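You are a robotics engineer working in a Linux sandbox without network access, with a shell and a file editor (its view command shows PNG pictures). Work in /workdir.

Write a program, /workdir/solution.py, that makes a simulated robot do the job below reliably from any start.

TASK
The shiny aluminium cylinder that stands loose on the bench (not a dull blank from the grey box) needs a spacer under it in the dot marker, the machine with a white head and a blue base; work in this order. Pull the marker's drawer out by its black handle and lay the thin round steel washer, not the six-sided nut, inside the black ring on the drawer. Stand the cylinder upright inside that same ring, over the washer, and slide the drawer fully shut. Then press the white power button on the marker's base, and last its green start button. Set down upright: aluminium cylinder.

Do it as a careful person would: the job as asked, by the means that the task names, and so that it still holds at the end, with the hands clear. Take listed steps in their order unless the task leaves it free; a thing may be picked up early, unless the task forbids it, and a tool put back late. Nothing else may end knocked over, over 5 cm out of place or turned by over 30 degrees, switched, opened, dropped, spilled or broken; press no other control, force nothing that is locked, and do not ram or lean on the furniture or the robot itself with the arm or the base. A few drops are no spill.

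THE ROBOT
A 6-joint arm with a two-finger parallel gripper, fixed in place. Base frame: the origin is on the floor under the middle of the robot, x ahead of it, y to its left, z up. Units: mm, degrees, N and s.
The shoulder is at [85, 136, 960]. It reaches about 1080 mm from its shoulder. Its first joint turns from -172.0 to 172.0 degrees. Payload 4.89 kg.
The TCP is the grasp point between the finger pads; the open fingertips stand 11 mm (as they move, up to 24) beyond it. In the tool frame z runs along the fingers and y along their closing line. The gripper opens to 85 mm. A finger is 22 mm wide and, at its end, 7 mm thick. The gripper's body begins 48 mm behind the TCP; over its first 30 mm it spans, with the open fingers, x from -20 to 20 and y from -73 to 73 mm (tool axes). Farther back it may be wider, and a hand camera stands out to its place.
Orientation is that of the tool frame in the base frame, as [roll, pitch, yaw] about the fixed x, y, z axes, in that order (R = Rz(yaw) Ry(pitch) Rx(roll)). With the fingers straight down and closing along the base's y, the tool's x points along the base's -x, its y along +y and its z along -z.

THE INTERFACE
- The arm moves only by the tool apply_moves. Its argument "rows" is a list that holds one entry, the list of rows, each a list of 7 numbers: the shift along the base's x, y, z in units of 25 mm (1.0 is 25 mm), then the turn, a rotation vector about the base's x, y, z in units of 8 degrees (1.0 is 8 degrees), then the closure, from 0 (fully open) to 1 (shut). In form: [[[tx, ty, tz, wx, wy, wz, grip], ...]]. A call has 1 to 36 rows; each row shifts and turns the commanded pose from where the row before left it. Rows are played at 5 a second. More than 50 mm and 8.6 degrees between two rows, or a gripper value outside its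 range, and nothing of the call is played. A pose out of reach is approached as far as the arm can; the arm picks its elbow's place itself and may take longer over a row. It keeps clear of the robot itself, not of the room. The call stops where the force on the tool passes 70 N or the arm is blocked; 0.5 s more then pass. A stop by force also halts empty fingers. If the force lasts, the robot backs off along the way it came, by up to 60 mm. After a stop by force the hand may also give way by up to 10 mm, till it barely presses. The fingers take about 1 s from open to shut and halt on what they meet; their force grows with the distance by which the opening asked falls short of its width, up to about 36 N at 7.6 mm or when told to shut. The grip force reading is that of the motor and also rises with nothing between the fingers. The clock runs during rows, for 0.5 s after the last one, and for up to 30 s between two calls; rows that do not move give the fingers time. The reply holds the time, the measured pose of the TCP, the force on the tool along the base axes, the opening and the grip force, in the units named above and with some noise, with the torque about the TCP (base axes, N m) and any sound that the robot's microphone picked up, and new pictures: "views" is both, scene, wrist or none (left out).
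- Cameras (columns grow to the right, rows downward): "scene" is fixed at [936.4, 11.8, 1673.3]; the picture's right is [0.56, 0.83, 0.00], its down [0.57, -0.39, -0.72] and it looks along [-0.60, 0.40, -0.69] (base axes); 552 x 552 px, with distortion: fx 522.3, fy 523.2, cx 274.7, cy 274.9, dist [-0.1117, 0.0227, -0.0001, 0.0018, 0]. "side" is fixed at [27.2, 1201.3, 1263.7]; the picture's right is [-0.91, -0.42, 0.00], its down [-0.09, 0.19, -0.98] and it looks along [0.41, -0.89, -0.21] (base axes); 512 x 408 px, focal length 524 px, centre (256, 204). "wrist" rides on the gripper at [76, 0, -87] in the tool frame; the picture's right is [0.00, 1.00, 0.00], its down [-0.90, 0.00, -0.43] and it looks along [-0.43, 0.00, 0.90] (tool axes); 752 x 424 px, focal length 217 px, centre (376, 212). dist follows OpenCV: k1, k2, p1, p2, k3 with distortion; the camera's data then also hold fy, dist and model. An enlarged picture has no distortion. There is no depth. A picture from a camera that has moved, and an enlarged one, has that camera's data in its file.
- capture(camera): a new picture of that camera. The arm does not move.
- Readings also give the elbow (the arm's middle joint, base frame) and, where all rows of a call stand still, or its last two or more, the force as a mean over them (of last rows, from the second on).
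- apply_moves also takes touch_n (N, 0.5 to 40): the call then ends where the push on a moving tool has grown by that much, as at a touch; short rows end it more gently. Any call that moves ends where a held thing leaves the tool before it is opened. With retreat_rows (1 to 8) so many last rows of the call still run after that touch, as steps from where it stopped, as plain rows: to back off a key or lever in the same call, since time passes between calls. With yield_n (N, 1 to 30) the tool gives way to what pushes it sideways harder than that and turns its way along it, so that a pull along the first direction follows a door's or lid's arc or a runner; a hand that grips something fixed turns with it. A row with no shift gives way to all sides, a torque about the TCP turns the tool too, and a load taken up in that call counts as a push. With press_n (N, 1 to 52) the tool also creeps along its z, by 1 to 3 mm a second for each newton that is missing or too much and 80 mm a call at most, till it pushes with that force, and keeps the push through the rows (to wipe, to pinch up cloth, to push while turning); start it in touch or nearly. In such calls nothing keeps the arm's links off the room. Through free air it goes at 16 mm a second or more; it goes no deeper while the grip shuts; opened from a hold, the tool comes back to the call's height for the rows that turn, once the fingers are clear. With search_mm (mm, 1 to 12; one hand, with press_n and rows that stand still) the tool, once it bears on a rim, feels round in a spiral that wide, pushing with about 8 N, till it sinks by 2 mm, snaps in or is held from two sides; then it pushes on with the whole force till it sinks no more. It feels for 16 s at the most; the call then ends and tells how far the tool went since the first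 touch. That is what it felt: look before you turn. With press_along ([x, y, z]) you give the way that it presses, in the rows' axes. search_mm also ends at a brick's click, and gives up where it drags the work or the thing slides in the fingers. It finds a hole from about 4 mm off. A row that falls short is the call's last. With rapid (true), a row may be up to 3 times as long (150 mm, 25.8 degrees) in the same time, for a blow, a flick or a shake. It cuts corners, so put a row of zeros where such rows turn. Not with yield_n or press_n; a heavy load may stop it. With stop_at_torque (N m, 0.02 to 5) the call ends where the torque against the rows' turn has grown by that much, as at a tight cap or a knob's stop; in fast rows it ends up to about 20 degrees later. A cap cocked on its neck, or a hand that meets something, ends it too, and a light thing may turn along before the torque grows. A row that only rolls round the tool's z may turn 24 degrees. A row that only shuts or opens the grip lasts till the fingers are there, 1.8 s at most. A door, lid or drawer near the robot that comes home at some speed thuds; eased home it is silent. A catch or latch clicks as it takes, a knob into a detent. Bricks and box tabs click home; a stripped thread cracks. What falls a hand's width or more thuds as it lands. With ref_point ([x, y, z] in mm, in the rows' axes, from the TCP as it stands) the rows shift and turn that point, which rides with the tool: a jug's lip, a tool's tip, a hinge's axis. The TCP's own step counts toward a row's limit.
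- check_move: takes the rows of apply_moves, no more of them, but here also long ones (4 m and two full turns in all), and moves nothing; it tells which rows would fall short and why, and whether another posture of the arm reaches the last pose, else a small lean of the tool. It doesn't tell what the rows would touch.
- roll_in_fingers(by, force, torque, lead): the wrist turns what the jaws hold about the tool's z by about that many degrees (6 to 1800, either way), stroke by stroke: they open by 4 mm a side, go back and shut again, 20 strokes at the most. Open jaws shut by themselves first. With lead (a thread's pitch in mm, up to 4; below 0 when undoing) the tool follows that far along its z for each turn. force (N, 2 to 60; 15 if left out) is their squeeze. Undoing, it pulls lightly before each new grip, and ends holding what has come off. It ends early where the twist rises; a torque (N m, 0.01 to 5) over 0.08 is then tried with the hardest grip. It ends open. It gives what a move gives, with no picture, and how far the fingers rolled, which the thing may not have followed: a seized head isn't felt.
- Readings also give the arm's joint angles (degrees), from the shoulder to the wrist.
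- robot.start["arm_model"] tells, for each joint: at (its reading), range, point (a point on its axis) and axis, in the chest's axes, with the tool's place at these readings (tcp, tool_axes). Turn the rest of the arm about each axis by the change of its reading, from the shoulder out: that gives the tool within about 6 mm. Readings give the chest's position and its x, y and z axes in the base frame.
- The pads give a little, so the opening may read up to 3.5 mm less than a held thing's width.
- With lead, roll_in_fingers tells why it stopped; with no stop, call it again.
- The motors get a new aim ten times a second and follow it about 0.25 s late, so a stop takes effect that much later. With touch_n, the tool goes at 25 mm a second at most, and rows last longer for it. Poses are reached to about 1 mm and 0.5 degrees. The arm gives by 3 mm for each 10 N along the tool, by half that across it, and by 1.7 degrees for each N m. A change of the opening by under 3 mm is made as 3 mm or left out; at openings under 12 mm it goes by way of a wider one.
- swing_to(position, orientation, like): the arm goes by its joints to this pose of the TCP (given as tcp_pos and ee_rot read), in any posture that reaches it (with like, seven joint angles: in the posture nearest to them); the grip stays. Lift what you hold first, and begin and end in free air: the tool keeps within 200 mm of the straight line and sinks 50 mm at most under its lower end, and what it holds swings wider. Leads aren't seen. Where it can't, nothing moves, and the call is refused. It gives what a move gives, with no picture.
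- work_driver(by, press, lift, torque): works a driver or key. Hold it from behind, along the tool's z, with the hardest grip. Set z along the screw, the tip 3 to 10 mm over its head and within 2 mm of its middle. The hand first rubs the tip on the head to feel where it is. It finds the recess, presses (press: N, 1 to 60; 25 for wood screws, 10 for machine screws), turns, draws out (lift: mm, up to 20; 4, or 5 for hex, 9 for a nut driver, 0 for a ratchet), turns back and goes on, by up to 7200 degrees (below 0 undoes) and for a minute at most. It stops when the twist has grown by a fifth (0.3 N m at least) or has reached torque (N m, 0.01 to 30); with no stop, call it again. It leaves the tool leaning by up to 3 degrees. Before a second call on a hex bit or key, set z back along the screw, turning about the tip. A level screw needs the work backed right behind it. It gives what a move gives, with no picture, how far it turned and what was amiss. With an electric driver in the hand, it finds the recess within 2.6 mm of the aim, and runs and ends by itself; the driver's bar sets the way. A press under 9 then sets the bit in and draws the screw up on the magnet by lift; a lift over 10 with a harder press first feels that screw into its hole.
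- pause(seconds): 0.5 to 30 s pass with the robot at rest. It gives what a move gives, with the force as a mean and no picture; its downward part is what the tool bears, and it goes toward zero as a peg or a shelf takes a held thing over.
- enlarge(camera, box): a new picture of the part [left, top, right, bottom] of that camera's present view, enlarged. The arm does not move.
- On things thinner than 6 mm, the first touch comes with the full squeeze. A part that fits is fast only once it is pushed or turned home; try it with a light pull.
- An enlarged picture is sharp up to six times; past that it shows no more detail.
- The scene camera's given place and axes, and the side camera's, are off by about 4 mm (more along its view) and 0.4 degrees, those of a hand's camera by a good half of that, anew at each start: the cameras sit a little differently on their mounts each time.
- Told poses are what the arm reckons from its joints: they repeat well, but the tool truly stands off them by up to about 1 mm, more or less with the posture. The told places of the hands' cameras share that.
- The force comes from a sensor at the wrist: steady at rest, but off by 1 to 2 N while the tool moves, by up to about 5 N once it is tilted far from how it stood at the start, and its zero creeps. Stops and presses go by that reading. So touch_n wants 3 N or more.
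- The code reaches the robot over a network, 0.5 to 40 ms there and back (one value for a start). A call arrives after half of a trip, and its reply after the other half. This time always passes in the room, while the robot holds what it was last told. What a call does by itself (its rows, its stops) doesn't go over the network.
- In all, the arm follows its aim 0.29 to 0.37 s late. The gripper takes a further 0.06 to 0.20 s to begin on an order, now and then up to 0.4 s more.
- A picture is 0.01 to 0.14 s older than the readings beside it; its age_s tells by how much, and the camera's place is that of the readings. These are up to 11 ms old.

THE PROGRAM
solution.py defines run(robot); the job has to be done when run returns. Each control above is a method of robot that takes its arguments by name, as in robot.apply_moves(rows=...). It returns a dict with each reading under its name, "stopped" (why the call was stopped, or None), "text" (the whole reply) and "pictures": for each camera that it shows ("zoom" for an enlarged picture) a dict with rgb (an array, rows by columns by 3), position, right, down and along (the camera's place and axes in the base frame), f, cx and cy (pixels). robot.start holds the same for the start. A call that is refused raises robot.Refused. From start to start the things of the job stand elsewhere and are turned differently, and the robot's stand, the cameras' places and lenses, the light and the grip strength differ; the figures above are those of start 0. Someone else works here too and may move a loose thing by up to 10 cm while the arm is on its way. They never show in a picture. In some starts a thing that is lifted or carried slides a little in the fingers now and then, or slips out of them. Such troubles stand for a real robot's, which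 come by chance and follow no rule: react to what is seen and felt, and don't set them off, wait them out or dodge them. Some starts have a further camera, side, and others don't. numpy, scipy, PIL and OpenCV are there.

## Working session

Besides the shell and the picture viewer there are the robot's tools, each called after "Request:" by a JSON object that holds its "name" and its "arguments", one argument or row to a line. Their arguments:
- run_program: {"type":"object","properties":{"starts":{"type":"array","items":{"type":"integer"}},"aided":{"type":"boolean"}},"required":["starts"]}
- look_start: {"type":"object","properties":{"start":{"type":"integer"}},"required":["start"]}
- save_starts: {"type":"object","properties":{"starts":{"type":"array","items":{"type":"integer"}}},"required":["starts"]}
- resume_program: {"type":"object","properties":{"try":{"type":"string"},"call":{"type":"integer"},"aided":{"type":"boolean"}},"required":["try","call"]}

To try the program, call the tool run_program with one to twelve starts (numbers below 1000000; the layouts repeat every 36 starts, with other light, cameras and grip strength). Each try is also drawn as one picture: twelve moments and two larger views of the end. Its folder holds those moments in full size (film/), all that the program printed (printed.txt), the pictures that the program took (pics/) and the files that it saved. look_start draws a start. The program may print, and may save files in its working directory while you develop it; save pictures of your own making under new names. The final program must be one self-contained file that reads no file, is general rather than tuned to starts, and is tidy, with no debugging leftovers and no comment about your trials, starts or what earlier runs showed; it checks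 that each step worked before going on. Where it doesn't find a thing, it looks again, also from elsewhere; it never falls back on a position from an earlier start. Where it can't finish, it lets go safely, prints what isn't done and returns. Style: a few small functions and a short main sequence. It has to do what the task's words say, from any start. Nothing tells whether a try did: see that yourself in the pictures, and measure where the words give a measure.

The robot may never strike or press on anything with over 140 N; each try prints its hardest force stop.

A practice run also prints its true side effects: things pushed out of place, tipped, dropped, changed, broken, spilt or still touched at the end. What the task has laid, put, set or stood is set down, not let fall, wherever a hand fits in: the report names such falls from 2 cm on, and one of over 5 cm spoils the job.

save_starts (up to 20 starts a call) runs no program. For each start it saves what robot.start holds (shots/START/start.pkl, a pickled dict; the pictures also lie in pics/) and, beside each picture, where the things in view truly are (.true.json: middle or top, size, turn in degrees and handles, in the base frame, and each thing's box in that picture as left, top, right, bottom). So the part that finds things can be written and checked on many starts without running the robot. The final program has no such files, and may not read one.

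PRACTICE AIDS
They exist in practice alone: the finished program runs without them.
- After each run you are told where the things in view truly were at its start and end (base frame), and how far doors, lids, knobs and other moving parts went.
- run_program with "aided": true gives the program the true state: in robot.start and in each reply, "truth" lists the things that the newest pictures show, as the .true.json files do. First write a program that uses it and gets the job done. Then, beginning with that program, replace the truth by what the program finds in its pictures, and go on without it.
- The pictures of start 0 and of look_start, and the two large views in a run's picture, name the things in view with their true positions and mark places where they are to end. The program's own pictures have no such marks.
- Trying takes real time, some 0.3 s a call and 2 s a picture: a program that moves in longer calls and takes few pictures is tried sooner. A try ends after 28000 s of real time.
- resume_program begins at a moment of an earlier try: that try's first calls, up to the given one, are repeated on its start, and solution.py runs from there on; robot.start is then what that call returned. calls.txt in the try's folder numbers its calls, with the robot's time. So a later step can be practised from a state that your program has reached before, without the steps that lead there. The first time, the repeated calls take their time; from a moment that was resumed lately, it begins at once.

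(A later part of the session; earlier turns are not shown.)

View /workdir/view/a.png

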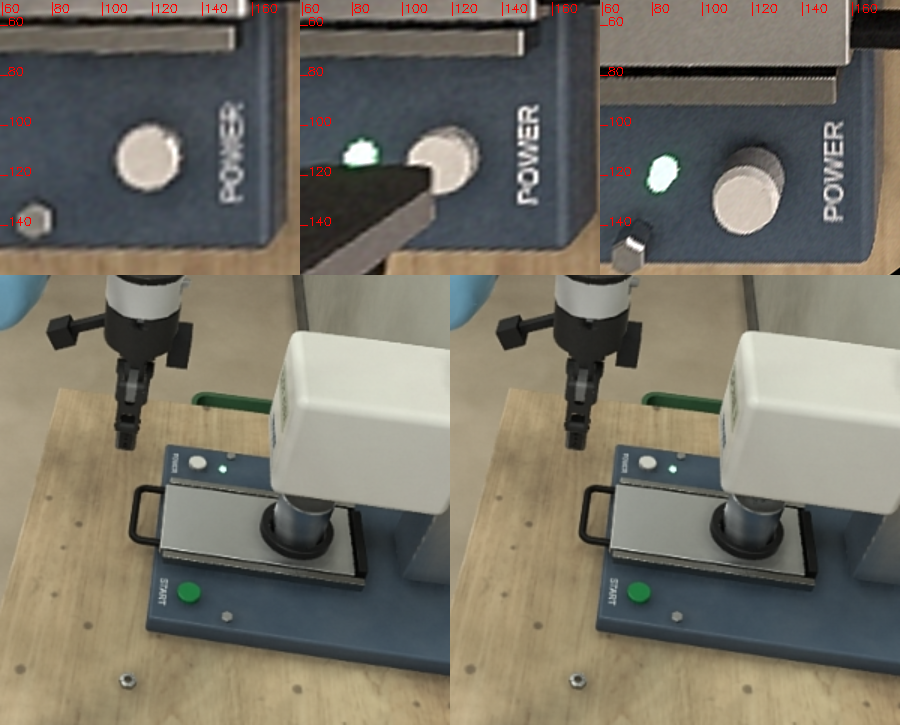

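Request:
{"name": "run_program", "arguments": {
  "starts": [1,3,6,8,9,12,14,15,18,19],
  "aided": true
}}

```text
start 1: the program ran to its end; ended at 28 s after 26 calls; force stops 0; side effects: none; picture: runs/004_start1/film.png
truly, at the start (base frame, mm): marker drawer middle [601.0, 629.0, 939.0], slid to 0.0 (shut 0.0, open 160.0); washer middle [597.0, 280.0, 901.0], turned 25.0 degrees; marker nest top [636.0, 665.0, 944.0], turned 45.0 degrees; turned aluminium part middle [328.0, 621.0, 934.0], turned 140.0 degrees; marker power button middle [470.0, 654.0, 935.0], slid to -0.0 (shut 0.0, open 4.0); marker start button middle [626.0, 499.0, 935.0], slid to -0.0 (shut 0.0, open 4.0)
truly, at the end (base frame, mm): marker drawer middle [601.0, 629.0, 939.0], slid to 0.0 (shut 0.0, open 160.0); washer middle [597.0, 280.0, 901.0], turned 25.0 degrees; marker nest top [636.0, 665.0, 944.0], turned 45.0 degrees; turned aluminium part middle [328.0, 621.0, 934.0], turned 140.0 degrees; marker power button middle [470.0, 654.0, 935.0], slid to -0.0 (shut 0.0, open 4.0); marker start button middle [626.0, 499.0, 935.0], slid to -0.0 (shut 0.0, open 4.0); marking stylus middle [636.0, 665.0, 1052.0], slid to -0.0 (shut 0.0, open 24.0)
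truly, parts that move: marker drawer slides from 0 (shut) to 160 (open) mm: 0 at the start, 0 to 0 on the way, 0 at the end; marker power button slides from 0 (shut) to 4 (open) mm: -0 at the start, -0 to -0 on the way, -0 at the end; marker start button slides from 0 (shut) to 4 (open) mm: -0 at the start, -0 to -0 on the way, -0 at the end; marking stylus slides from 0 (shut) to 24 (open) mm: -0 at the start, -0 to -0 on the way, -0 at the end; bench scale tare button slides from 0 (shut) to 2 (open) mm: -0 at the start, -0 to -0 on the way, -0 at the end
ow': -0.0, 'shut_open': [0.0, 4.0]}], 'pictures': {}}
{'stopped': None, 'text': 'every row is in reach', 'every row is in reach': '', 'truth': [{'name': 'marker drawer', 'centre': [601.0, 629.0, 939.0], 'handles': [[495.0, 523.0, 940.0]], 'moves': 'slides', 'axis': [-0.71, -0.71, 0.0], 'now': 0.0, 'shut_open': [0.0, 160.0]}, {'name': 'washer', 'centre': [597.0, 280.0, 901.0], 'size': [24.0, 24.0, 3.0], 'yaw': 25.0, 'tilt': 0, 'foot_top_z': [900.0, 903.0]}, {'name': 'marker nest', 'top': [636.0, 665.0, 944.0], 'size': [71.0, 71.0], 'yaw': 45.0}, {'name': 'turned aluminium part', 'centre': [328.0, 621.0, 934.0], 'size': [65.0, 65.0, 68.0], 'yaw': 140.0, 'tilt': 0, 'foot_top_z': [900.0, 968.0]}, {'name': 'marker power button', 'centre': [470.0, 654.0, 935.0], 'handles': [[470.0, 654.0, 939.0]], 'moves': 'slides', 'axis': [0.0, 0.0, -1.0], 'now': -0.0, 'shut_open': [0.0, 4.0]}, {'name': 'marker start button', 'centre': [626.0, 499.0, 935.0], 'handles': [[626.0, 499.0, 939.0]], 'moves': 'slides', 'axis': [0.0, 0.0, -1.0], 'now': -0.0, 'shut_open': [0.0, 4.0]}], 'pictures': {}}
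 ->[ 473.4  502.4 1200. ] t 2.8 [473.5, 501.9, 1199.7] [179.9, -0.2, -135.1] F [0.5, -1.4, 0.4] op 85.2 0.0  {'mean force': [0.6, -0.25, 0.57]}
 ->[ 529.9  558.9 1070. ] t 5.1 [530.5, 558.9, 1069.7] [179.9, -0.2, -135.2] F [0.4, -0.4, 1.3] op 85.2 0.0  {'mean force': [0.99, -0.01, 0.86]}
 ->[ 579.4  467.  1070. ] t 8.6 [579.7, 466.6, 1070.0] [-180.0, 0.0, 134.9] F [0.8, 0.3, 0.6] op 85.2 0.0  {'mean force': [0.76, -0.04, 0.42]}
 ->[ 438.   608.4 1070. ] t 14.4 [439.6, 607.2, 1070.4] [179.9, 0.1, -44.9] F [1.1, -0.4, 1.0] op 85.2 0.0  {'mean force': [1.0, -0.45, 0.51]}
 ->[ 600.6  375.1 1090. ] t 18.0 [602.2, 373.6, 1090.4] [-180.0, 0.0, -134.8] F [0.6, -0.3, 0.4] op 85.2 0.1  {'mean force': [0.61, -0.75, 0.35]}
 ->[ 597.  280. 1000.] t 19.9 [599.3, 278.3, 1000.6] [-180.0, 0.0, -134.8] F [1.3, 0.1, 0.3] op 85.2 0.0  {'mean force': [1.2, -0.34, 0.07]}
 ->[ 597.  280. 1090.] t 21.4 [599.1, 278.3, 1090.7] [-180.0, 0.0, -134.8] F [0.8, -1.0, 0.5] op 85.2 0.0  {}
 ->[ 346.1  629.6 1090. ] t 24.5 [347.6, 628.9, 1090.4] [-179.9, -0.1, -134.8] F [0.6, -0.9, 0.8] op 85.2 0.0  {'mean force': [0.47, -0.28, 0.53]}
 ->[ 278.5  571.5 1070. ] t 26.2 [280.0, 570.6, 1070.9] [-179.9, 0.0, -134.8] F [1.5, 0.1, 1.3] op 85.2 0.0  {'mean force': [0.92, -0.26, 0.64]}
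 ->[ 306.8  599.8 1010. ] t 28.0 [308.5, 598.8, 1010.4] [-179.9, -0.1, -134.8] F [1.0, -0.6, 0.3] op 85.2 0.1  {'mean force': [1.03, -0.34, 0.22]}

start 3: the program ran to its end; ended at 27 s after 26 calls; force stops 0; side effects: none; picture: runs/004_start3/film.png
truly, at the start (base frame, mm): marker drawer middle [636.0, 594.0, 939.0], slid to 0.0 (shut 0.0, open 160.0); washer middle [645.0, 233.0, 901.0], turned 89.0 degrees; marker nest top [672.0, 629.0, 944.0], turned 45.0 degrees; turned aluminium part middle [411.0, 558.0, 934.0], turned 41.0 degrees; marker power button middle [506.0, 619.0, 935.0], slid to -0.0 (shut 0.0, open 4.0); marker start button middle [661.0, 463.0, 935.0], slid to -0.0 (shut 0.0, open 4.0)
truly, at the end (base frame, mm): marker drawer middle [636.0, 594.0, 939.0], slid to 0.0 (shut 0.0, open 160.0); washer middle [645.0, 233.0, 901.0], turned 89.0 degrees; marker nest top [672.0, 629.0, 944.0], turned 45.0 degrees; turned aluminium part middle [411.0, 558.0, 934.0], turned 41.0 degrees; marker power button middle [506.0, 619.0, 935.0], slid to -0.0 (shut 0.0, open 4.0); marker start button middle [661.0, 463.0, 935.0], slid to -0.0 (shut 0.0, open 4.0); nut middle [714.0, 418.0, 904.0], turned 45.0 degrees; left side bench drawer middle [723.0, 375.0, 777.0], slid to 0.0 (shut 0.0, open 425.0)
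truly, parts that move: marker drawer slides from 0 (shut) to 160 (open) mm: 0 at the start, 0 to 0 on the way, 0 at the end; marker power button slides from 0 (shut) to 4 (open) mm: -0 at the start, -0 to -0 on the way, -0 at the end; marker start button slides from 0 (shut) to 4 (open) mm: -0 at the start, -0 to -0 on the way, -0 at the end; left side bench drawer slides from 0 (shut) to 425 (open) mm: 0 at the start, 0 to 0 on the way, 0 at the end; bench scale tare button slides from 0 (shut) to 2 (open) mm: -0 at the start, -0 to -0 on the way, -0 at the end; marking stylus slides from 0 (shut) to 24 (open) mm: -0 at the start, -0 to -0 on the way, -0 at the end
], 'now': -0.0, 'shut_open': [0.0, 4.0]}], 'pictures': {}}
{'stopped': None, 'text': 'every row is in reach', 'every row is in reach': '', 'truth': [{'name': 'marker drawer', 'centre': [636.0, 594.0, 939.0], 'handles': [[530.0, 488.0, 940.0]], 'moves': 'slides', 'axis': [-0.71, -0.71, 0.0], 'now': 0.0, 'shut_open': [0.0, 160.0]}, {'name': 'washer', 'centre': [645.0, 233.0, 901.0], 'size': [24.0, 24.0, 3.0], 'yaw': 89.0, 'tilt': 0, 'foot_top_z': [900.0, 903.0]}, {'name': 'marker nest', 'top': [672.0, 629.0, 944.0], 'size': [71.0, 71.0], 'yaw': 45.0}, {'name': 'turned aluminium part', 'centre': [411.0, 558.0, 934.0], 'size': [65.0, 65.0, 68.0], 'yaw': 41.0, 'tilt': 0, 'foot_top_z': [900.0, 968.0]}, {'name': 'marker power button', 'centre': [506.0, 619.0, 935.0], 'handles': [[506.0, 619.0, 939.0]], 'moves': 'slides', 'axis': [0.0, 0.0, -1.0], 'now': -0.0, 'shut_open': [0.0, 4.0]}, {'name': 'marker start button', 'centre': [661.0, 463.0, 935.0], 'handles': [[661.0, 463.0, 939.0]], 'moves': 'slides', 'axis': [0.0, 0.0, -1.0], 'now': -0.0, 'shut_open': [0.0, 4.0]}], 'pictures': {}}
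 ->[ 509.4  466.4 1200. ] t 2.7 [508.9, 466.9, 1200.0] [-179.9, -0.2, -134.9] F [-0.4, -0.2, 0.4] op 85.2 0.1  {'mean force': [0.1, 0.41, 0.66]}
 ->[ 565.9  522.9 1070. ] t 4.9 [565.3, 523.3, 1070.1] [-179.9, -0.2, -135.0] F [-0.1, -0.2, 0.6] op 85.2 0.0  {'mean force': [0.28, 0.01, 0.4]}
 ->[ 615.4  431.  1070. ] t 8.3 [614.8, 430.2, 1070.7] [179.9, -0.2, 135.2] F [0.2, 0.1, 0.3] op 85.2 0.1  {'mean force': [0.0, 0.17, 0.2]}
 ->[ 474.   572.4 1070. ] t 14.0 [474.2, 570.9, 1071.0] [180.0, -0.1, -45.1] F [0.0, -0.2, 0.1] op 85.2 0.2  {'mean force': [0.08, -0.32, 0.31]}
 ->[ 636.6  339.1 1090. ] t 17.5 [637.6, 337.6, 1090.7] [180.0, 0.0, -134.8] F [-0.3, 0.2, 0.5] op 85.2 0.0  {'mean force': [-0.1, -0.27, 0.43]}
 ->[ 645.  233. 1000.] t 19.4 [646.4, 232.4, 1001.2] [-179.9, -0.1, -134.7] F [-0.3, 0.3, 0.6] op 85.2 0.0  {'mean force': [0.09, -0.2, 0.35]}
 ->[ 645.  233. 1090.] t 20.7 [646.1, 232.2, 1090.7] [-179.9, 0.0, -134.7] F [0.0, -0.3, 0.2] op 85.2 0.0  {}
 ->[ 382.1  593.6 1090. ] t 23.7 [382.8, 593.2, 1090.8] [180.0, 0.0, -134.7] F [-0.2, -0.6, 0.5] op 85.2 0.1  {'mean force': [-0.61, 0.2, 0.45]}
 ->[ 361.5  508.5 1070. ] t 25.4 [362.7, 507.9, 1070.6] [180.0, 0.0, -134.7] F [0.3, 0.3, 0.7] op 85.2 0.1  {'mean force': [0.16, -0.26, 0.25]}
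 ->[ 389.8  536.8 1010. ] t 27.1 [390.2, 535.9, 1010.3] [180.0, 0.0, -134.7] F [0.0, -0.6, 0.7] op 85.2 0.1  {'mean force': [0.19, -0.13, 0.42]}

start 6: the program ran to its end; ended at 27 s after 26 calls; force stops 0; side effects: none; picture: runs/004_start6/film.png
truly, at the start (base frame, mm): marker drawer middle [601.0, 629.0, 939.0], slid to 0.0 (shut 0.0, open 160.0); washer middle [627.0, 291.0, 901.0], turned 3.0 degrees; marker nest top [637.0, 665.0, 944.0], turned 45.0 degrees; turned aluminium part middle [388.0, 551.0, 934.0], turned -134.0 degrees; marker power button middle [470.0, 654.0, 935.0], slid to -0.0 (shut 0.0, open 4.0); marker start button middle [626.0, 498.0, 935.0], slid to -0.0 (shut 0.0, open 4.0)
truly, at the end (base frame, mm): marker drawer middle [601.0, 629.0, 939.0], slid to 0.0 (shut 0.0, open 160.0); washer middle [627.0, 291.0, 901.0], turned 3.0 degrees; marker nest top [637.0, 665.0, 944.0], turned 45.0 degrees; turned aluminium part middle [388.0, 551.0, 934.0], turned -134.0 degrees; marker power button middle [470.0, 654.0, 935.0], slid to -0.0 (shut 0.0, open 4.0); marker start button middle [626.0, 498.0, 935.0], slid to -0.0 (shut 0.0, open 4.0); nut middle [758.0, 475.0, 904.0], turned 45.0 degrees
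truly, parts that move: marker drawer slides from 0 (shut) to 160 (open) mm: 0 at the start, 0 to 0 on the way, 0 at the end; marker power button slides from 0 (shut) to 4 (open) mm: -0 at the start, -0 to -0 on the way, -0 at the end; marker start button slides from 0 (shut) to 4 (open) mm: -0 at the start, -0 to -0 on the way, -0 at the end; bench scale tare button slides from 0 (shut) to 2 (open) mm: -0 at the start, -0 to -0 on the way, -0 at the end; left side bench drawer slides from 0 (shut) to 425 (open) mm: 0 at the start, 0 to 0 on the way, 0 at the end
'now': -0.0, 'shut_open': [0.0, 4.0]}], 'pictures': {}}
{'stopped': None, 'text': 'every row is in reach', 'every row is in reach': '', 'truth': [{'name': 'marker drawer', 'centre': [601.0, 629.0, 939.0], 'handles': [[495.0, 523.0, 940.0]], 'moves': 'slides', 'axis': [-0.71, -0.71, 0.0], 'now': 0.0, 'shut_open': [0.0, 160.0]}, {'name': 'washer', 'centre': [627.0, 291.0, 901.0], 'size': [24.0, 24.0, 3.0], 'yaw': 3.0, 'tilt': 0, 'foot_top_z': [900.0, 903.0]}, {'name': 'marker nest', 'top': [637.0, 665.0, 944.0], 'size': [71.0, 71.0], 'yaw': 45.0}, {'name': 'turned aluminium part', 'centre': [388.0, 551.0, 934.0], 'size': [65.0, 65.0, 68.0], 'yaw': -134.0, 'tilt': 0, 'foot_top_z': [900.0, 968.0]}, {'name': 'marker power button', 'centre': [470.0, 654.0, 935.0], 'handles': [[470.0, 654.0, 939.0]], 'moves': 'slides', 'axis': [0.0, 0.0, -1.0], 'now': -0.0, 'shut_open': [0.0, 4.0]}, {'name': 'marker start button', 'centre': [626.0, 498.0, 935.0], 'handles': [[626.0, 498.0, 939.0]], 'moves': 'slides', 'axis': [0.0, 0.0, -1.0], 'now': -0.0, 'shut_open': [0.0, 4.0]}], 'pictures': {}}
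 ->[ 474.4  502.4 1200. ] t 2.9 [473.9, 502.9, 1200.4] [-179.9, 0.0, -135.0] F [0.1, 0.4, 0.3] op 85.1 0.0  {'mean force': [0.08, 1.29, 0.33]}
 ->[ 530.9  558.9 1070. ] t 5.0 [531.1, 559.5, 1070.5] [-179.9, 0.0, -135.0] F [0.1, 0.9, 0.6] op 85.1 0.0  {'mean force': [0.17, 0.93, 0.26]}
 ->[ 580.4  467.  1070. ] t 8.4 [580.3, 466.9, 1070.1] [179.9, 0.0, 134.9] F [-0.1, 1.2, -1.0] op 85.1 0.2  {'mean force': [0.03, 0.86, -0.66]}
 ->[ 439.   608.4 1070. ] t 14.1 [439.7, 606.9, 1070.7] [-179.9, 0.0, -44.9] F [0.9, 0.8, 0.0] op 85.1 0.1  {'mean force': [0.39, 0.48, -0.2]}
 ->[ 601.6  375.1 1090. ] t 17.6 [603.0, 374.2, 1090.3] [180.0, -0.3, -134.9] F [0.2, 0.7, -0.1] op 85.1 0.0  {'mean force': [0.53, 0.57, -0.17]}
 ->[ 627.  291. 1000.] t 19.4 [628.5, 290.1, 1000.9] [-179.9, 0.0, -134.9] F [-0.1, 0.2, -0.5] op 85.1 0.0  {'mean force': [0.23, 0.2, -0.97]}
 ->[ 627.  291. 1090.] t 20.7 [627.9, 290.2, 1090.8] [-179.9, 0.0, -134.9] F [-0.6, 0.5, -0.8] op 85.1 0.1  {}
 ->[ 347.1  629.6 1090. ] t 23.7 [347.8, 629.5, 1091.2] [180.0, 0.1, -134.9] F [-0.1, 0.2, -0.7] op 85.1 0.1  {'mean force': [-0.43, 0.69, -0.6]}
 ->[ 338.5  501.5 1070. ] t 25.6 [339.8, 501.0, 1070.6] [180.0, 0.1, -134.9] F [-0.1, 1.4, -0.3] op 85.1 0.0  {'mean force': [-0.03, 0.52, -0.95]}
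 ->[ 366.8  529.8 1010. ] t 27.2 [367.9, 529.5, 1010.7] [180.0, 0.1, -134.9] F [0.2, 0.0, -0.1] op 85.1 0.0  {'mean force': [0.4, 0.5, -0.23]}

start 8: the program ran to its end; ended at 28 s after 26 calls; force stops 0; side effects: none; picture: runs/004_start8/film.png
truly, at the start (base frame, mm): marker drawer middle [636.0, 664.0, 939.0], slid to 0.0 (shut 0.0, open 160.0); washer middle [508.0, 394.0, 901.0], turned -7.0 degrees; marker nest top [672.0, 700.0, 944.0], turned 45.0 degrees; turned aluminium part middle [364.0, 568.0, 934.0], turned 130.0 degrees; marker power button middle [506.0, 689.0, 935.0], slid to -0.0 (shut 0.0, open 4.0); marker start button middle [661.0, 534.0, 935.0], slid to -0.0 (shut 0.0, open 4.0)
truly, at the end (base frame, mm): marker drawer middle [636.0, 664.0, 939.0], slid to 0.0 (shut 0.0, open 160.0); washer middle [508.0, 394.0, 901.0], turned -7.0 degrees; marker nest top [672.0, 700.0, 944.0], turned 45.0 degrees; turned aluminium part middle [364.0, 568.0, 934.0], turned 130.0 degrees; marker power button middle [506.0, 689.0, 935.0], slid to -0.0 (shut 0.0, open 4.0); marker start button middle [661.0, 534.0, 935.0], slid to -0.0 (shut 0.0, open 4.0); marking stylus middle [672.0, 700.0, 1052.0], slid to -0.0 (shut 0.0, open 24.0); nut middle [718.0, 435.0, 904.0], turned 45.0 degrees
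truly, parts that move: marker drawer slides from 0 (shut) to 160 (open) mm: 0 at the start, 0 to 0 on the way, 0 at the end; marker power button slides from 0 (shut) to 4 (open) mm: -0 at the start, -0 to -0 on the way, -0 at the end; marker start button slides from 0 (shut) to 4 (open) mm: -0 at the start, -0 to -0 on the way, -0 at the end; marking stylus slides from 0 (shut) to 24 (open) mm: -0 at the start, -0 to -0 on the way, -0 at the end; bench scale tare button slides from 0 (shut) to 2 (open) mm: -0 at the start, -0 to -0 on the way, -0 at the end; left side bench drawer slides from 0 (shut) to 425 (open) mm: 0 at the start, 0 to 0 on the way, 0 at the end
-0.0, 'shut_open': [0.0, 4.0]}], 'pictures': {}}
{'stopped': None, 'text': 'every row is in reach', 'every row is in reach': '', 'truth': [{'name': 'marker drawer', 'centre': [636.0, 664.0, 939.0], 'handles': [[530.0, 559.0, 940.0]], 'moves': 'slides', 'axis': [-0.71, -0.71, 0.0], 'now': 0.0, 'shut_open': [0.0, 160.0]}, {'name': 'washer', 'centre': [508.0, 394.0, 901.0], 'size': [24.0, 24.0, 3.0], 'yaw': -7.0, 'tilt': 0, 'foot_top_z': [900.0, 903.0]}, {'name': 'marker nest', 'top': [672.0, 700.0, 944.0], 'size': [71.0, 71.0], 'yaw': 45.0}, {'name': 'turned aluminium part', 'centre': [364.0, 568.0, 934.0], 'size': [65.0, 65.0, 68.0], 'yaw': 130.0, 'tilt': 0, 'foot_top_z': [900.0, 968.0]}, {'name': 'marker power button', 'centre': [506.0, 689.0, 935.0], 'handles': [[506.0, 689.0, 939.0]], 'moves': 'slides', 'axis': [0.0, 0.0, -1.0], 'now': -0.0, 'shut_open': [0.0, 4.0]}, {'name': 'marker start button', 'centre': [661.0, 534.0, 935.0], 'handles': [[661.0, 534.0, 939.0]], 'moves': 'slides', 'axis': [0.0, 0.0, -1.0], 'now': -0.0, 'shut_open': [0.0, 4.0]}], 'pictures': {}}
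 ->[ 509.4  537.4 1200. ] t 3.0 [508.7, 537.7, 1200.3] [179.9, -0.1, -134.9] F [-0.3, -0.3, -0.1] op 85.1 0.0  {'mean force': [0.05, -0.09, 0.46]}
 ->[ 565.9  593.9 1070. ] t 5.1 [565.1, 594.6, 1070.4] [179.9, 0.0, -134.9] F [-0.3, -0.1, 0.7] op 85.1 0.1  {'mean force': [0.22, 0.37, 0.37]}
 ->[ 615.4  502.  1070. ] t 8.6 [614.6, 501.4, 1070.5] [179.8, 0.1, 134.9] F [-0.5, 1.1, 0.4] op 85.1 0.1  {'mean force': [-0.27, 0.62, 0.12]}
 ->[ 474.   643.4 1070. ] t 14.4 [473.9, 641.8, 1070.8] [-179.8, -0.2, -45.1] F [0.5, -0.2, -0.1] op 85.1 0.1  {'mean force': [0.35, 0.09, 0.02]}
 ->[ 636.6  410.1 1090. ] t 17.9 [637.0, 408.9, 1090.4] [179.9, 0.0, -134.8] F [-0.3, 0.5, 0.4] op 85.1 0.0  {'mean force': [-0.13, 0.2, 0.21]}
 ->[ 508.  394. 1000.] t 20.0 [508.8, 393.5, 1000.8] [179.9, 0.0, -134.7] F [0.6, -0.4, 0.4] op 85.1 0.0  {'mean force': [0.11, -0.12, 0.13]}
 ->[ 508.  394. 1090.] t 21.4 [508.6, 393.2, 1090.8] [179.9, 0.0, -134.7] F [-0.1, -0.4, -0.3] op 85.1 0.0  {}
 ->[ 382.1  664.6 1090. ] t 23.9 [382.4, 664.1, 1090.5] [179.9, 0.0, -134.7] F [0.1, -0.5, -0.4] op 85.1 0.1  {'mean force': [-0.32, 0.32, 0.11]}
 ->[ 314.5  518.5 1070. ] t 26.0 [315.2, 518.4, 1070.8] [179.9, 0.0, -134.7] F [-0.4, 0.3, 0.5] op 85.1 0.1  {'mean force': [-0.4, -0.29, -0.02]}
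 ->[ 342.8  546.8 1010. ] t 27.7 [343.2, 546.7, 1010.7] [179.9, 0.0, -134.7] F [-0.7, -0.4, 0.2] op 85.1 0.1  {'mean force': [-0.33, 0.19, -0.05]}

start 9: the program ran to its end; ended at 27 s after 26 calls; force stops 0; side effects: none; picture: runs/004_start9/film.png
truly, at the start (base frame, mm): marker drawer middle [601.0, 629.0, 939.0], slid to 0.0 (shut 0.0, open 160.0); washer middle [590.0, 426.0, 901.0], turned -172.0 degrees; marker nest top [636.0, 665.0, 944.0], turned 45.0 degrees; turned aluminium part middle [397.0, 769.0, 934.0], turned 43.0 degrees; marker power button middle [470.0, 654.0, 935.0], slid to -0.0 (shut 0.0, open 4.0); marker start button middle [626.0, 499.0, 935.0], slid to -0.0 (shut 0.0, open 4.0)
truly, at the end (base frame, mm): marker drawer middle [601.0, 629.0, 939.0], slid to 0.0 (shut 0.0, open 160.0); washer middle [590.0, 426.0, 901.0], turned -172.0 degrees; marker nest top [636.0, 665.0, 944.0], turned 45.0 degrees; turned aluminium part middle [397.0, 769.0, 934.0], turned 43.0 degrees; marker power button middle [470.0, 654.0, 935.0], slid to -0.0 (shut 0.0, open 4.0); marker start button middle [626.0, 499.0, 935.0], slid to -0.0 (shut 0.0, open 4.0)
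truly, parts that move: marker drawer slides from 0 (shut) to 160 (open) mm: 0 at the start, 0 to 0 on the way, 0 at the end; marker power button slides from 0 (shut) to 4 (open) mm: -0 at the start, -0 to -0 on the way, -0 at the end; marker start button slides from 0 (shut) to 4 (open) mm: -0 at the start, -0 to -0 on the way, -0 at the end; left side bench drawer slides from 0 (shut) to 425 (open) mm: 0 at the start, 0 to 0 on the way, 0 at the end; marking stylus slides from 0 (shut) to 24 (open) mm: -0 at the start, -0 to -0 on the way, -0 at the end; bench scale tare button slides from 0 (shut) to 2 (open) mm: -0 at the start, -0 to -0 on the way, -0 at the end
 -0.0, 'shut_open': [0.0, 4.0]}], 'pictures': {}}
{'stopped': None, 'text': 'every row is in reach', 'every row is in reach': '', 'truth': [{'name': 'marker drawer', 'centre': [601.0, 629.0, 939.0], 'handles': [[495.0, 523.0, 940.0]], 'moves': 'slides', 'axis': [-0.71, -0.71, 0.0], 'now': 0.0, 'shut_open': [0.0, 160.0]}, {'name': 'washer', 'centre': [590.0, 426.0, 901.0], 'size': [24.0, 24.0, 3.0], 'yaw': -172.0, 'tilt': 0, 'foot_top_z': [900.0, 903.0]}, {'name': 'marker nest', 'top': [636.0, 665.0, 944.0], 'size': [71.0, 71.0], 'yaw': 45.0}, {'name': 'turned aluminium part', 'centre': [397.0, 769.0, 934.0], 'size': [65.0, 65.0, 68.0], 'yaw': 43.0, 'tilt': 0, 'foot_top_z': [900.0, 968.0]}, {'name': 'marker power button', 'centre': [470.0, 654.0, 935.0], 'handles': [[470.0, 654.0, 939.0]], 'moves': 'slides', 'axis': [0.0, 0.0, -1.0], 'now': -0.0, 'shut_open': [0.0, 4.0]}, {'name': 'marker start button', 'centre': [626.0, 499.0, 935.0], 'handles': [[626.0, 499.0, 939.0]], 'moves': 'slides', 'axis': [0.0, 0.0, -1.0], 'now': -0.0, 'shut_open': [0.0, 4.0]}], 'pictures': {}}
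 ->[ 473.4  502.4 1200. ] t 2.5 [474.0, 502.1, 1199.8] [-179.7, 0.0, -134.9] F [-1.1, -0.4, -0.2] op 85.3 0.0  {'mean force': [-0.27, 0.26, 0.44]}
 ->[ 529.9  558.9 1070. ] t 4.7 [529.9, 559.2, 1070.6] [179.9, 0.1, -134.9] F [-0.4, 0.2, 0.3] op 85.3 0.2  {'mean force': [-0.08, 0.77, 0.21]}
 ->[ 579.4  467.  1070. ] t 8.3 [579.5, 466.8, 1070.2] [179.9, 0.0, 135.2] F [-0.9, 0.2, -0.2] op 85.3 0.0  {'mean force': [-0.48, 0.1, -0.04]}
 ->[ 438.   608.4 1070. ] t 14.0 [439.0, 607.2, 1070.6] [-180.0, -0.2, -45.1] F [0.0, 0.2, 0.0] op 85.3 0.0  {'mean force': [-0.13, 0.18, 0.03]}
 ->[ 600.6  375.1 1090. ] t 17.5 [602.4, 374.1, 1090.9] [179.9, 0.3, -134.8] F [-0.2, 0.0, -0.5] op 85.3 0.1  {'mean force': [-0.11, -0.28, -0.2]}
 ->[ 590.  426. 1000.] t 19.3 [591.9, 425.4, 1000.6] [179.9, 0.0, -134.8] F [-0.1, 0.1, 0.1] op 85.3 0.0  {'mean force': [0.03, 0.52, -0.22]}
 ->[ 590.  426. 1090.] t 20.6 [592.1, 425.4, 1091.0] [179.9, 0.0, -134.8] F [0.0, 0.1, -0.3] op 85.3 0.0  {}
 ->[ 346.1  629.6 1090. ] t 23.3 [347.9, 629.4, 1090.6] [179.9, 0.0, -134.8] F [0.0, -0.1, 0.1] op 85.3 0.1  {'mean force': [-0.81, 0.29, 0.53]}
 ->[ 347.5  719.5 1070. ] t 25.1 [349.0, 719.2, 1070.4] [179.9, 0.0, -134.8] F [-0.3, -0.9, -0.6] op 85.3 0.0  {'mean force': [-0.16, 0.04, -0.23]}
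 ->[ 375.8  747.8 1010. ] t 26.8 [377.5, 747.2, 1010.8] [179.9, 0.0, -134.8] F [0.4, 0.1, 0.7] op 85.3 0.2  {'mean force': [0.39, 0.26, 0.49]}

start 12: the program ran to its end; ended at 27 s after 26 calls; force stops 0; side effects: none; picture: runs/004_start12/film.png
truly, at the start (base frame, mm): marker drawer middle [601.0, 629.0, 939.0], slid to 0.0 (shut 0.0, open 160.0); washer middle [610.0, 313.0, 901.0], turned -173.0 degrees; marker nest top [637.0, 665.0, 944.0], turned 45.0 degrees; turned aluminium part middle [305.0, 685.0, 934.0], turned 45.0 degrees; marker power button middle [470.0, 654.0, 935.0], slid to -0.0 (shut 0.0, open 4.0); marker start button middle [626.0, 498.0, 935.0], slid to -0.0 (shut 0.0, open 4.0)
truly, at the end (base frame, mm): marker drawer middle [601.0, 629.0, 939.0], slid to 0.0 (shut 0.0, open 160.0); washer middle [610.0, 313.0, 901.0], turned -173.0 degrees; marker nest top [637.0, 665.0, 944.0], turned 45.0 degrees; turned aluminium part middle [305.0, 685.0, 934.0], turned 45.0 degrees; marker power button middle [470.0, 654.0, 935.0], slid to -0.0 (shut 0.0, open 4.0); marker start button middle [626.0, 498.0, 935.0], slid to -0.0 (shut 0.0, open 4.0)
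truly, parts that move: marker drawer slides from 0 (shut) to 160 (open) mm: 0 at the start, 0 to 0 on the way, 0 at the end; marker power button slides from 0 (shut) to 4 (open) mm: -0 at the start, -0 to -0 on the way, -0 at the end; marker start button slides from 0 (shut) to 4 (open) mm: -0 at the start, -0 to -0 on the way, -0 at the end; marking stylus slides from 0 (shut) to 24 (open) mm: -0 at the start, -0 to -0 on the way, -0 at the end; left side bench drawer slides from 0 (shut) to 425 (open) mm: 0 at the start, 0 to 0 on the way, 0 at the end; bench scale tare button slides from 0 (shut) to 2 (open) mm: -0 at the start, -0 to -0 on the way, -0 at the end
0], 'now': -0.0, 'shut_open': [0.0, 4.0]}], 'pictures': {}}
{'stopped': None, 'text': 'every row is in reach', 'every row is in reach': '', 'truth': [{'name': 'marker drawer', 'centre': [601.0, 629.0, 939.0], 'handles': [[495.0, 523.0, 940.0]], 'moves': 'slides', 'axis': [-0.71, -0.71, 0.0], 'now': 0.0, 'shut_open': [0.0, 160.0]}, {'name': 'washer', 'centre': [610.0, 313.0, 901.0], 'size': [24.0, 24.0, 3.0], 'yaw': -173.0, 'tilt': 0, 'foot_top_z': [900.0, 903.0]}, {'name': 'marker nest', 'top': [637.0, 665.0, 944.0], 'size': [71.0, 71.0], 'yaw': 45.0}, {'name': 'turned aluminium part', 'centre': [305.0, 685.0, 934.0], 'size': [65.0, 65.0, 68.0], 'yaw': 45.0, 'tilt': 0, 'foot_top_z': [900.0, 968.0]}, {'name': 'marker power button', 'centre': [470.0, 654.0, 935.0], 'handles': [[470.0, 654.0, 939.0]], 'moves': 'slides', 'axis': [0.0, 0.0, -1.0], 'now': -0.0, 'shut_open': [0.0, 4.0]}, {'name': 'marker start button', 'centre': [626.0, 498.0, 935.0], 'handles': [[626.0, 498.0, 939.0]], 'moves': 'slides', 'axis': [0.0, 0.0, -1.0], 'now': -0.0, 'shut_open': [0.0, 4.0]}], 'pictures': {}}
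 ->[ 474.4  502.4 1200. ] t 2.5 [474.5, 502.6, 1199.5] [-179.8, 0.1, -135.0] F [-0.1, 0.1, 0.5] op 85.1 0.0  {'mean force': [0.4, 0.14, 0.91]}
 ->[ 530.9  558.9 1070. ] t 4.7 [531.2, 559.0, 1069.3] [-179.8, 0.1, -135.1] F [0.0, 0.0, 0.5] op 85.1 0.2  {'mean force': [0.53, 0.25, 0.3]}
 ->[ 580.4  467.  1070. ] t 8.2 [580.3, 466.8, 1069.4] [-179.7, 0.0, 135.0] F [-0.4, 0.0, 0.1] op 85.1 0.1  {'mean force': [-0.21, -0.01, 0.21]}
 ->[ 439.   608.4 1070. ] t 13.9 [439.3, 606.6, 1070.0] [179.8, -0.1, -45.0] F [0.3, -0.2, 0.4] op 85.1 0.0  {'mean force': [-0.11, -0.13, 0.37]}
 ->[ 601.6  375.1 1090. ] t 17.4 [603.3, 373.9, 1089.7] [179.9, 0.0, -135.0] F [-0.3, 0.1, 0.3] op 85.1 0.1  {'mean force': [-0.05, -0.28, 0.39]}
 ->[ 610.  313. 1000.] t 19.3 [611.0, 312.0, 999.6] [179.9, 0.0, -135.0] F [0.1, -0.2, 0.6] op 85.1 0.1  {'mean force': [0.47, -0.32, 0.36]}
 ->[ 610.  313. 1090.] t 20.6 [611.6, 312.0, 1089.9] [179.9, 0.0, -135.0] F [0.1, -0.3, 0.1] op 85.1 0.2  {}
 ->[ 347.1  629.6 1090. ] t 23.7 [348.1, 629.2, 1090.0] [180.0, 0.0, -135.0] F [0.1, -0.3, 0.1] op 85.1 0.0  {'mean force': [-0.27, 0.2, 0.37]}
 ->[ 255.5  635.5 1070. ] t 25.4 [257.1, 635.0, 1070.0] [180.0, 0.0, -135.0] F [0.1, 0.1, 0.7] op 85.1 0.1  {'mean force': [-0.17, 0.05, 0.4]}
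 ->[ 283.8  663.8 1010. ] t 27.1 [285.6, 663.3, 1009.6] [180.0, 0.0, -135.0] F [-0.1, -0.2, 1.0] op 85.1 0.0  {'mean force': [0.19, 0.11, 0.49]}

start 14: the program ran to its end; ended at 27 s after 26 calls; force stops 0; side effects: none; picture: runs/004_start14/film.png
truly, at the start (base frame, mm): marker drawer middle [601.0, 629.0, 939.0], slid to 0.0 (shut 0.0, open 160.0); washer middle [588.0, 438.0, 901.0], turned 82.0 degrees; marker nest top [637.0, 665.0, 944.0], turned 45.0 degrees; turned aluminium part middle [484.0, 781.0, 934.0], turned 48.0 degrees; marker power button middle [470.0, 654.0, 935.0], slid to -0.0 (shut 0.0, open 4.0); marker start button middle [626.0, 498.0, 935.0], slid to -0.0 (shut 0.0, open 4.0)
truly, at the end (base frame, mm): marker drawer middle [601.0, 629.0, 939.0], slid to 0.0 (shut 0.0, open 160.0); washer middle [588.0, 438.0, 901.0], turned 82.0 degrees; marker nest top [637.0, 665.0, 944.0], turned 45.0 degrees; turned aluminium part middle [484.0, 781.0, 934.0], turned 48.0 degrees; marker power button middle [470.0, 654.0, 935.0], slid to -0.0 (shut 0.0, open 4.0); marker start button middle [626.0, 498.0, 935.0], slid to -0.0 (shut 0.0, open 4.0); marking stylus middle [637.0, 665.0, 1052.0], slid to -0.0 (shut 0.0, open 24.0); nut middle [757.0, 474.0, 904.0], turned 45.0 degrees
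truly, parts that move: marker drawer slides from 0 (shut) to 160 (open) mm: 0 at the start, 0 to 0 on the way, 0 at the end; marker power button slides from 0 (shut) to 4 (open) mm: -0 at the start, -0 to -0 on the way, -0 at the end; marker start button slides from 0 (shut) to 4 (open) mm: -0 at the start, -0 to -0 on the way, -0 at the end; marking stylus slides from 0 (shut) to 24 (open) mm: -0 at the start, -0 to -0 on the way, -0 at the end; left side bench drawer slides from 0 (shut) to 425 (open) mm: 0 at the start, 0 to 0 on the way, 0 at the end; bench scale tare button slides from 0 (shut) to 2 (open) mm: -0 at the start, -0 to -0 on the way, -0 at the end
': -0.0, 'shut_open': [0.0, 4.0]}], 'pictures': {}}
{'stopped': None, 'text': 'every row is in reach', 'every row is in reach': '', 'truth': [{'name': 'marker drawer', 'centre': [601.0, 629.0, 939.0], 'handles': [[495.0, 523.0, 940.0]], 'moves': 'slides', 'axis': [-0.71, -0.71, 0.0], 'now': 0.0, 'shut_open': [0.0, 160.0]}, {'name': 'washer', 'centre': [588.0, 438.0, 901.0], 'size': [24.0, 24.0, 3.0], 'yaw': 82.0, 'tilt': 0, 'foot_top_z': [900.0, 903.0]}, {'name': 'marker nest', 'top': [637.0, 665.0, 944.0], 'size': [71.0, 71.0], 'yaw': 45.0}, {'name': 'turned aluminium part', 'centre': [484.0, 781.0, 934.0], 'size': [65.0, 65.0, 68.0], 'yaw': 48.0, 'tilt': 0, 'foot_top_z': [900.0, 968.0]}, {'name': 'marker power button', 'centre': [470.0, 654.0, 935.0], 'handles': [[470.0, 654.0, 939.0]], 'moves': 'slides', 'axis': [0.0, 0.0, -1.0], 'now': -0.0, 'shut_open': [0.0, 4.0]}, {'name': 'marker start button', 'centre': [626.0, 498.0, 935.0], 'handles': [[626.0, 498.0, 939.0]], 'moves': 'slides', 'axis': [0.0, 0.0, -1.0], 'now': -0.0, 'shut_open': [0.0, 4.0]}], 'pictures': {}}
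 ->[ 474.4  502.4 1200. ] t 2.7 [474.5, 501.9, 1199.8] [-180.0, -0.1, -135.1] F [-0.6, -0.7, 0.1] op 85.2 0.0  {'mean force': [0.34, -0.19, 0.51]}
 ->[ 530.9  558.9 1070. ] t 4.8 [530.1, 558.6, 1069.7] [-180.0, -0.1, -135.2] F [0.1, -0.4, 0.4] op 85.2 0.1  {'mean force': [0.3, 0.1, 0.05]}
 ->[ 580.4  467.  1070. ] t 8.3 [579.5, 466.3, 1069.6] [179.8, 0.0, 134.9] F [0.0, 0.1, 0.3] op 85.2 0.0  {'mean force': [-0.11, 0.13, 0.33]}
 ->[ 439.   608.4 1070. ] t 13.9 [439.2, 606.7, 1070.0] [-179.8, -0.1, -44.9] F [0.3, -0.1, 0.5] op 85.2 0.1  {'mean force': [0.01, 0.11, 0.41]}
 ->[ 601.6  375.1 1090. ] t 17.4 [603.0, 373.8, 1090.7] [179.9, -0.1, -134.8] F [-0.2, 0.0, 0.3] op 85.2 0.0  {'mean force': [0.03, -0.05, 0.25]}
 ->[ 588.  438. 1000.] t 19.3 [588.8, 436.2, 1000.3] [179.9, -0.1, -134.8] F [0.0, -0.2, 1.0] op 85.2 0.1  {'mean force': [-0.02, 0.27, 0.3]}
 ->[ 588.  438. 1090.] t 20.6 [589.0, 436.3, 1090.7] [179.9, -0.1, -134.8] F [0.0, -0.1, -0.3] op 85.2 0.0  {}
 ->[ 347.1  629.6 1090. ] t 23.0 [347.9, 628.7, 1090.7] [179.9, -0.1, -134.8] F [0.0, -0.2, 0.1] op 85.2 0.0  {'mean force': [-0.44, 0.31, 0.38]}
 ->[ 434.5  731.5 1070. ] t 24.9 [435.6, 730.3, 1070.2] [179.9, -0.1, -134.8] F [-0.2, -0.1, 0.3] op 85.2 0.0  {'mean force': [-0.34, 0.07, 0.64]}
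 ->[ 462.8  759.8 1010. ] t 26.6 [464.2, 758.0, 1010.7] [179.9, -0.1, -134.8] F [-0.3, 0.1, 0.4] op 85.2 0.1  {'mean force': [-0.08, 0.3, 0.32]}

start 15: the program ran to its end; ended at 27 s after 26 calls; force stops 0; side effects: none; picture: runs/004_start15/film.png
truly, at the start (base frame, mm): marker drawer middle [601.0, 629.0, 939.0], slid to 0.0 (shut 0.0, open 160.0); washer middle [622.0, 231.0, 901.0], turned -15.0 degrees; marker nest top [637.0, 665.0, 944.0], turned 45.0 degrees; turned aluminium part middle [337.0, 678.0, 934.0], turned -137.0 degrees; marker power button middle [470.0, 654.0, 935.0], slid to -0.0 (shut 0.0, open 4.0); marker start button middle [626.0, 498.0, 935.0], slid to -0.0 (shut 0.0, open 4.0)
truly, at the end (base frame, mm): marker drawer middle [601.0, 629.0, 939.0], slid to 0.0 (shut 0.0, open 160.0); washer middle [622.0, 231.0, 901.0], turned -15.0 degrees; marker nest top [637.0, 665.0, 944.0], turned 45.0 degrees; turned aluminium part middle [337.0, 678.0, 934.0], turned -137.0 degrees; marker power button middle [470.0, 654.0, 935.0], slid to -0.0 (shut 0.0, open 4.0); marker start button middle [626.0, 498.0, 935.0], slid to -0.0 (shut 0.0, open 4.0)
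truly, parts that move: marker drawer slides from 0 (shut) to 160 (open) mm: 0 at the start, 0 to 0 on the way, 0 at the end; marker power button slides from 0 (shut) to 4 (open) mm: -0 at the start, -0 to -0 on the way, -0 at the end; marker start button slides from 0 (shut) to 4 (open) mm: -0 at the start, -0 to -0 on the way, -0 at the end; left side bench drawer slides from 0 (shut) to 425 (open) mm: 0 at the start, 0 to 0 on the way, 0 at the end; bench scale tare button slides from 0 (shut) to 2 (open) mm: -0 at the start, -0 to -0 on the way, -0 at the end
'now': -0.0, 'shut_open': [0.0, 4.0]}], 'pictures': {}}
{'stopped': None, 'text': 'every row is in reach', 'every row is in reach': '', 'truth': [{'name': 'marker drawer', 'centre': [601.0, 629.0, 939.0], 'handles': [[495.0, 523.0, 940.0]], 'moves': 'slides', 'axis': [-0.71, -0.71, 0.0], 'now': 0.0, 'shut_open': [0.0, 160.0]}, {'name': 'washer', 'centre': [622.0, 231.0, 901.0], 'size': [24.0, 24.0, 3.0], 'yaw': -15.0, 'tilt': 0, 'foot_top_z': [900.0, 903.0]}, {'name': 'marker nest', 'top': [637.0, 665.0, 944.0], 'size': [71.0, 71.0], 'yaw': 45.0}, {'name': 'turned aluminium part', 'centre': [337.0, 678.0, 934.0], 'size': [65.0, 65.0, 68.0], 'yaw': -137.0, 'tilt': 0, 'foot_top_z': [900.0, 968.0]}, {'name': 'marker power button', 'centre': [470.0, 654.0, 935.0], 'handles': [[470.0, 654.0, 939.0]], 'moves': 'slides', 'axis': [0.0, 0.0, -1.0], 'now': -0.0, 'shut_open': [0.0, 4.0]}, {'name': 'marker start button', 'centre': [626.0, 498.0, 935.0], 'handles': [[626.0, 498.0, 939.0]], 'moves': 'slides', 'axis': [0.0, 0.0, -1.0], 'now': -0.0, 'shut_open': [0.0, 4.0]}], 'pictures': {}}
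 ->[ 474.4  502.4 1200. ] t 2.3 [474.1, 502.1, 1199.5] [-180.0, -0.2, -135.0] F [-0.3, 0.1, 0.1] op 85.1 0.1  {'mean force': [0.05, 0.46, 0.66]}
 ->[ 530.9  558.9 1070. ] t 4.4 [530.7, 558.6, 1069.9] [-180.0, -0.2, -135.1] F [0.3, 0.0, 0.7] op 85.1 0.1  {'mean force': [0.53, 0.32, 0.4]}
 ->[ 580.4  467.  1070. ] t 7.9 [579.8, 466.5, 1070.6] [-180.0, -0.2, 134.9] F [0.2, 0.5, 0.3] op 85.1 0.1  {'mean force': [0.19, 0.39, 0.19]}
 ->[ 439.   608.4 1070. ] t 13.5 [439.3, 606.7, 1069.8] [180.0, -0.2, -45.0] F [0.3, -0.1, 0.1] op 85.1 0.0  {'mean force': [0.39, -0.05, 0.21]}
 ->[ 601.6  375.1 1090. ] t 17.0 [602.9, 373.8, 1090.9] [180.0, -0.3, -134.8] F [-0.2, 0.5, 0.2] op 85.1 0.0  {'mean force': [-0.14, 0.17, 0.36]}
 ->[ 622.  231. 1000.] t 19.1 [623.4, 229.8, 1000.6] [180.0, -0.3, -134.8] F [0.0, 0.3, 0.7] op 85.1 0.1  {'mean force': [0.41, -0.17, 0.09]}
 ->[ 622.  231. 1090.] t 20.4 [623.1, 229.7, 1090.5] [180.0, -0.3, -134.8] F [0.0, 0.4, 0.1] op 85.1 0.0  {}
 ->[ 347.1  629.6 1090. ] t 23.6 [348.4, 628.1, 1090.9] [179.9, -0.2, -134.9] F [0.3, 0.3, 0.2] op 85.1 0.1  {'mean force': [0.06, 0.55, 0.46]}
 ->[ 287.5  628.5 1070. ] t 25.1 [288.6, 626.5, 1069.9] [179.9, -0.2, -134.9] F [0.7, -0.1, 0.4] op 85.1 0.0  {'mean force': [0.32, 0.11, 0.27]}
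 ->[ 315.8  656.8 1010. ] t 26.8 [317.5, 655.1, 1010.2] [179.9, -0.2, -134.9] F [-0.1, 0.0, 0.4] op 85.1 0.0  {'mean force': [0.25, 0.39, 0.32]}

start 18: the program ran to its end; ended at 27 s after 26 calls; force stops 0; side effects: none; picture: runs/004_start18/film.png
truly, at the start (base frame, mm): marker drawer middle [601.0, 629.0, 939.0], slid to 0.0 (shut 0.0, open 160.0); washer middle [584.0, 385.0, 901.0], turned 139.0 degrees; marker nest top [637.0, 665.0, 944.0], turned 45.0 degrees; turned aluminium part middle [445.0, 818.0, 934.0], turned 134.0 degrees; marker power button middle [470.0, 654.0, 935.0], slid to -0.0 (shut 0.0, open 4.0); marker start button middle [626.0, 498.0, 935.0], slid to -0.0 (shut 0.0, open 4.0)
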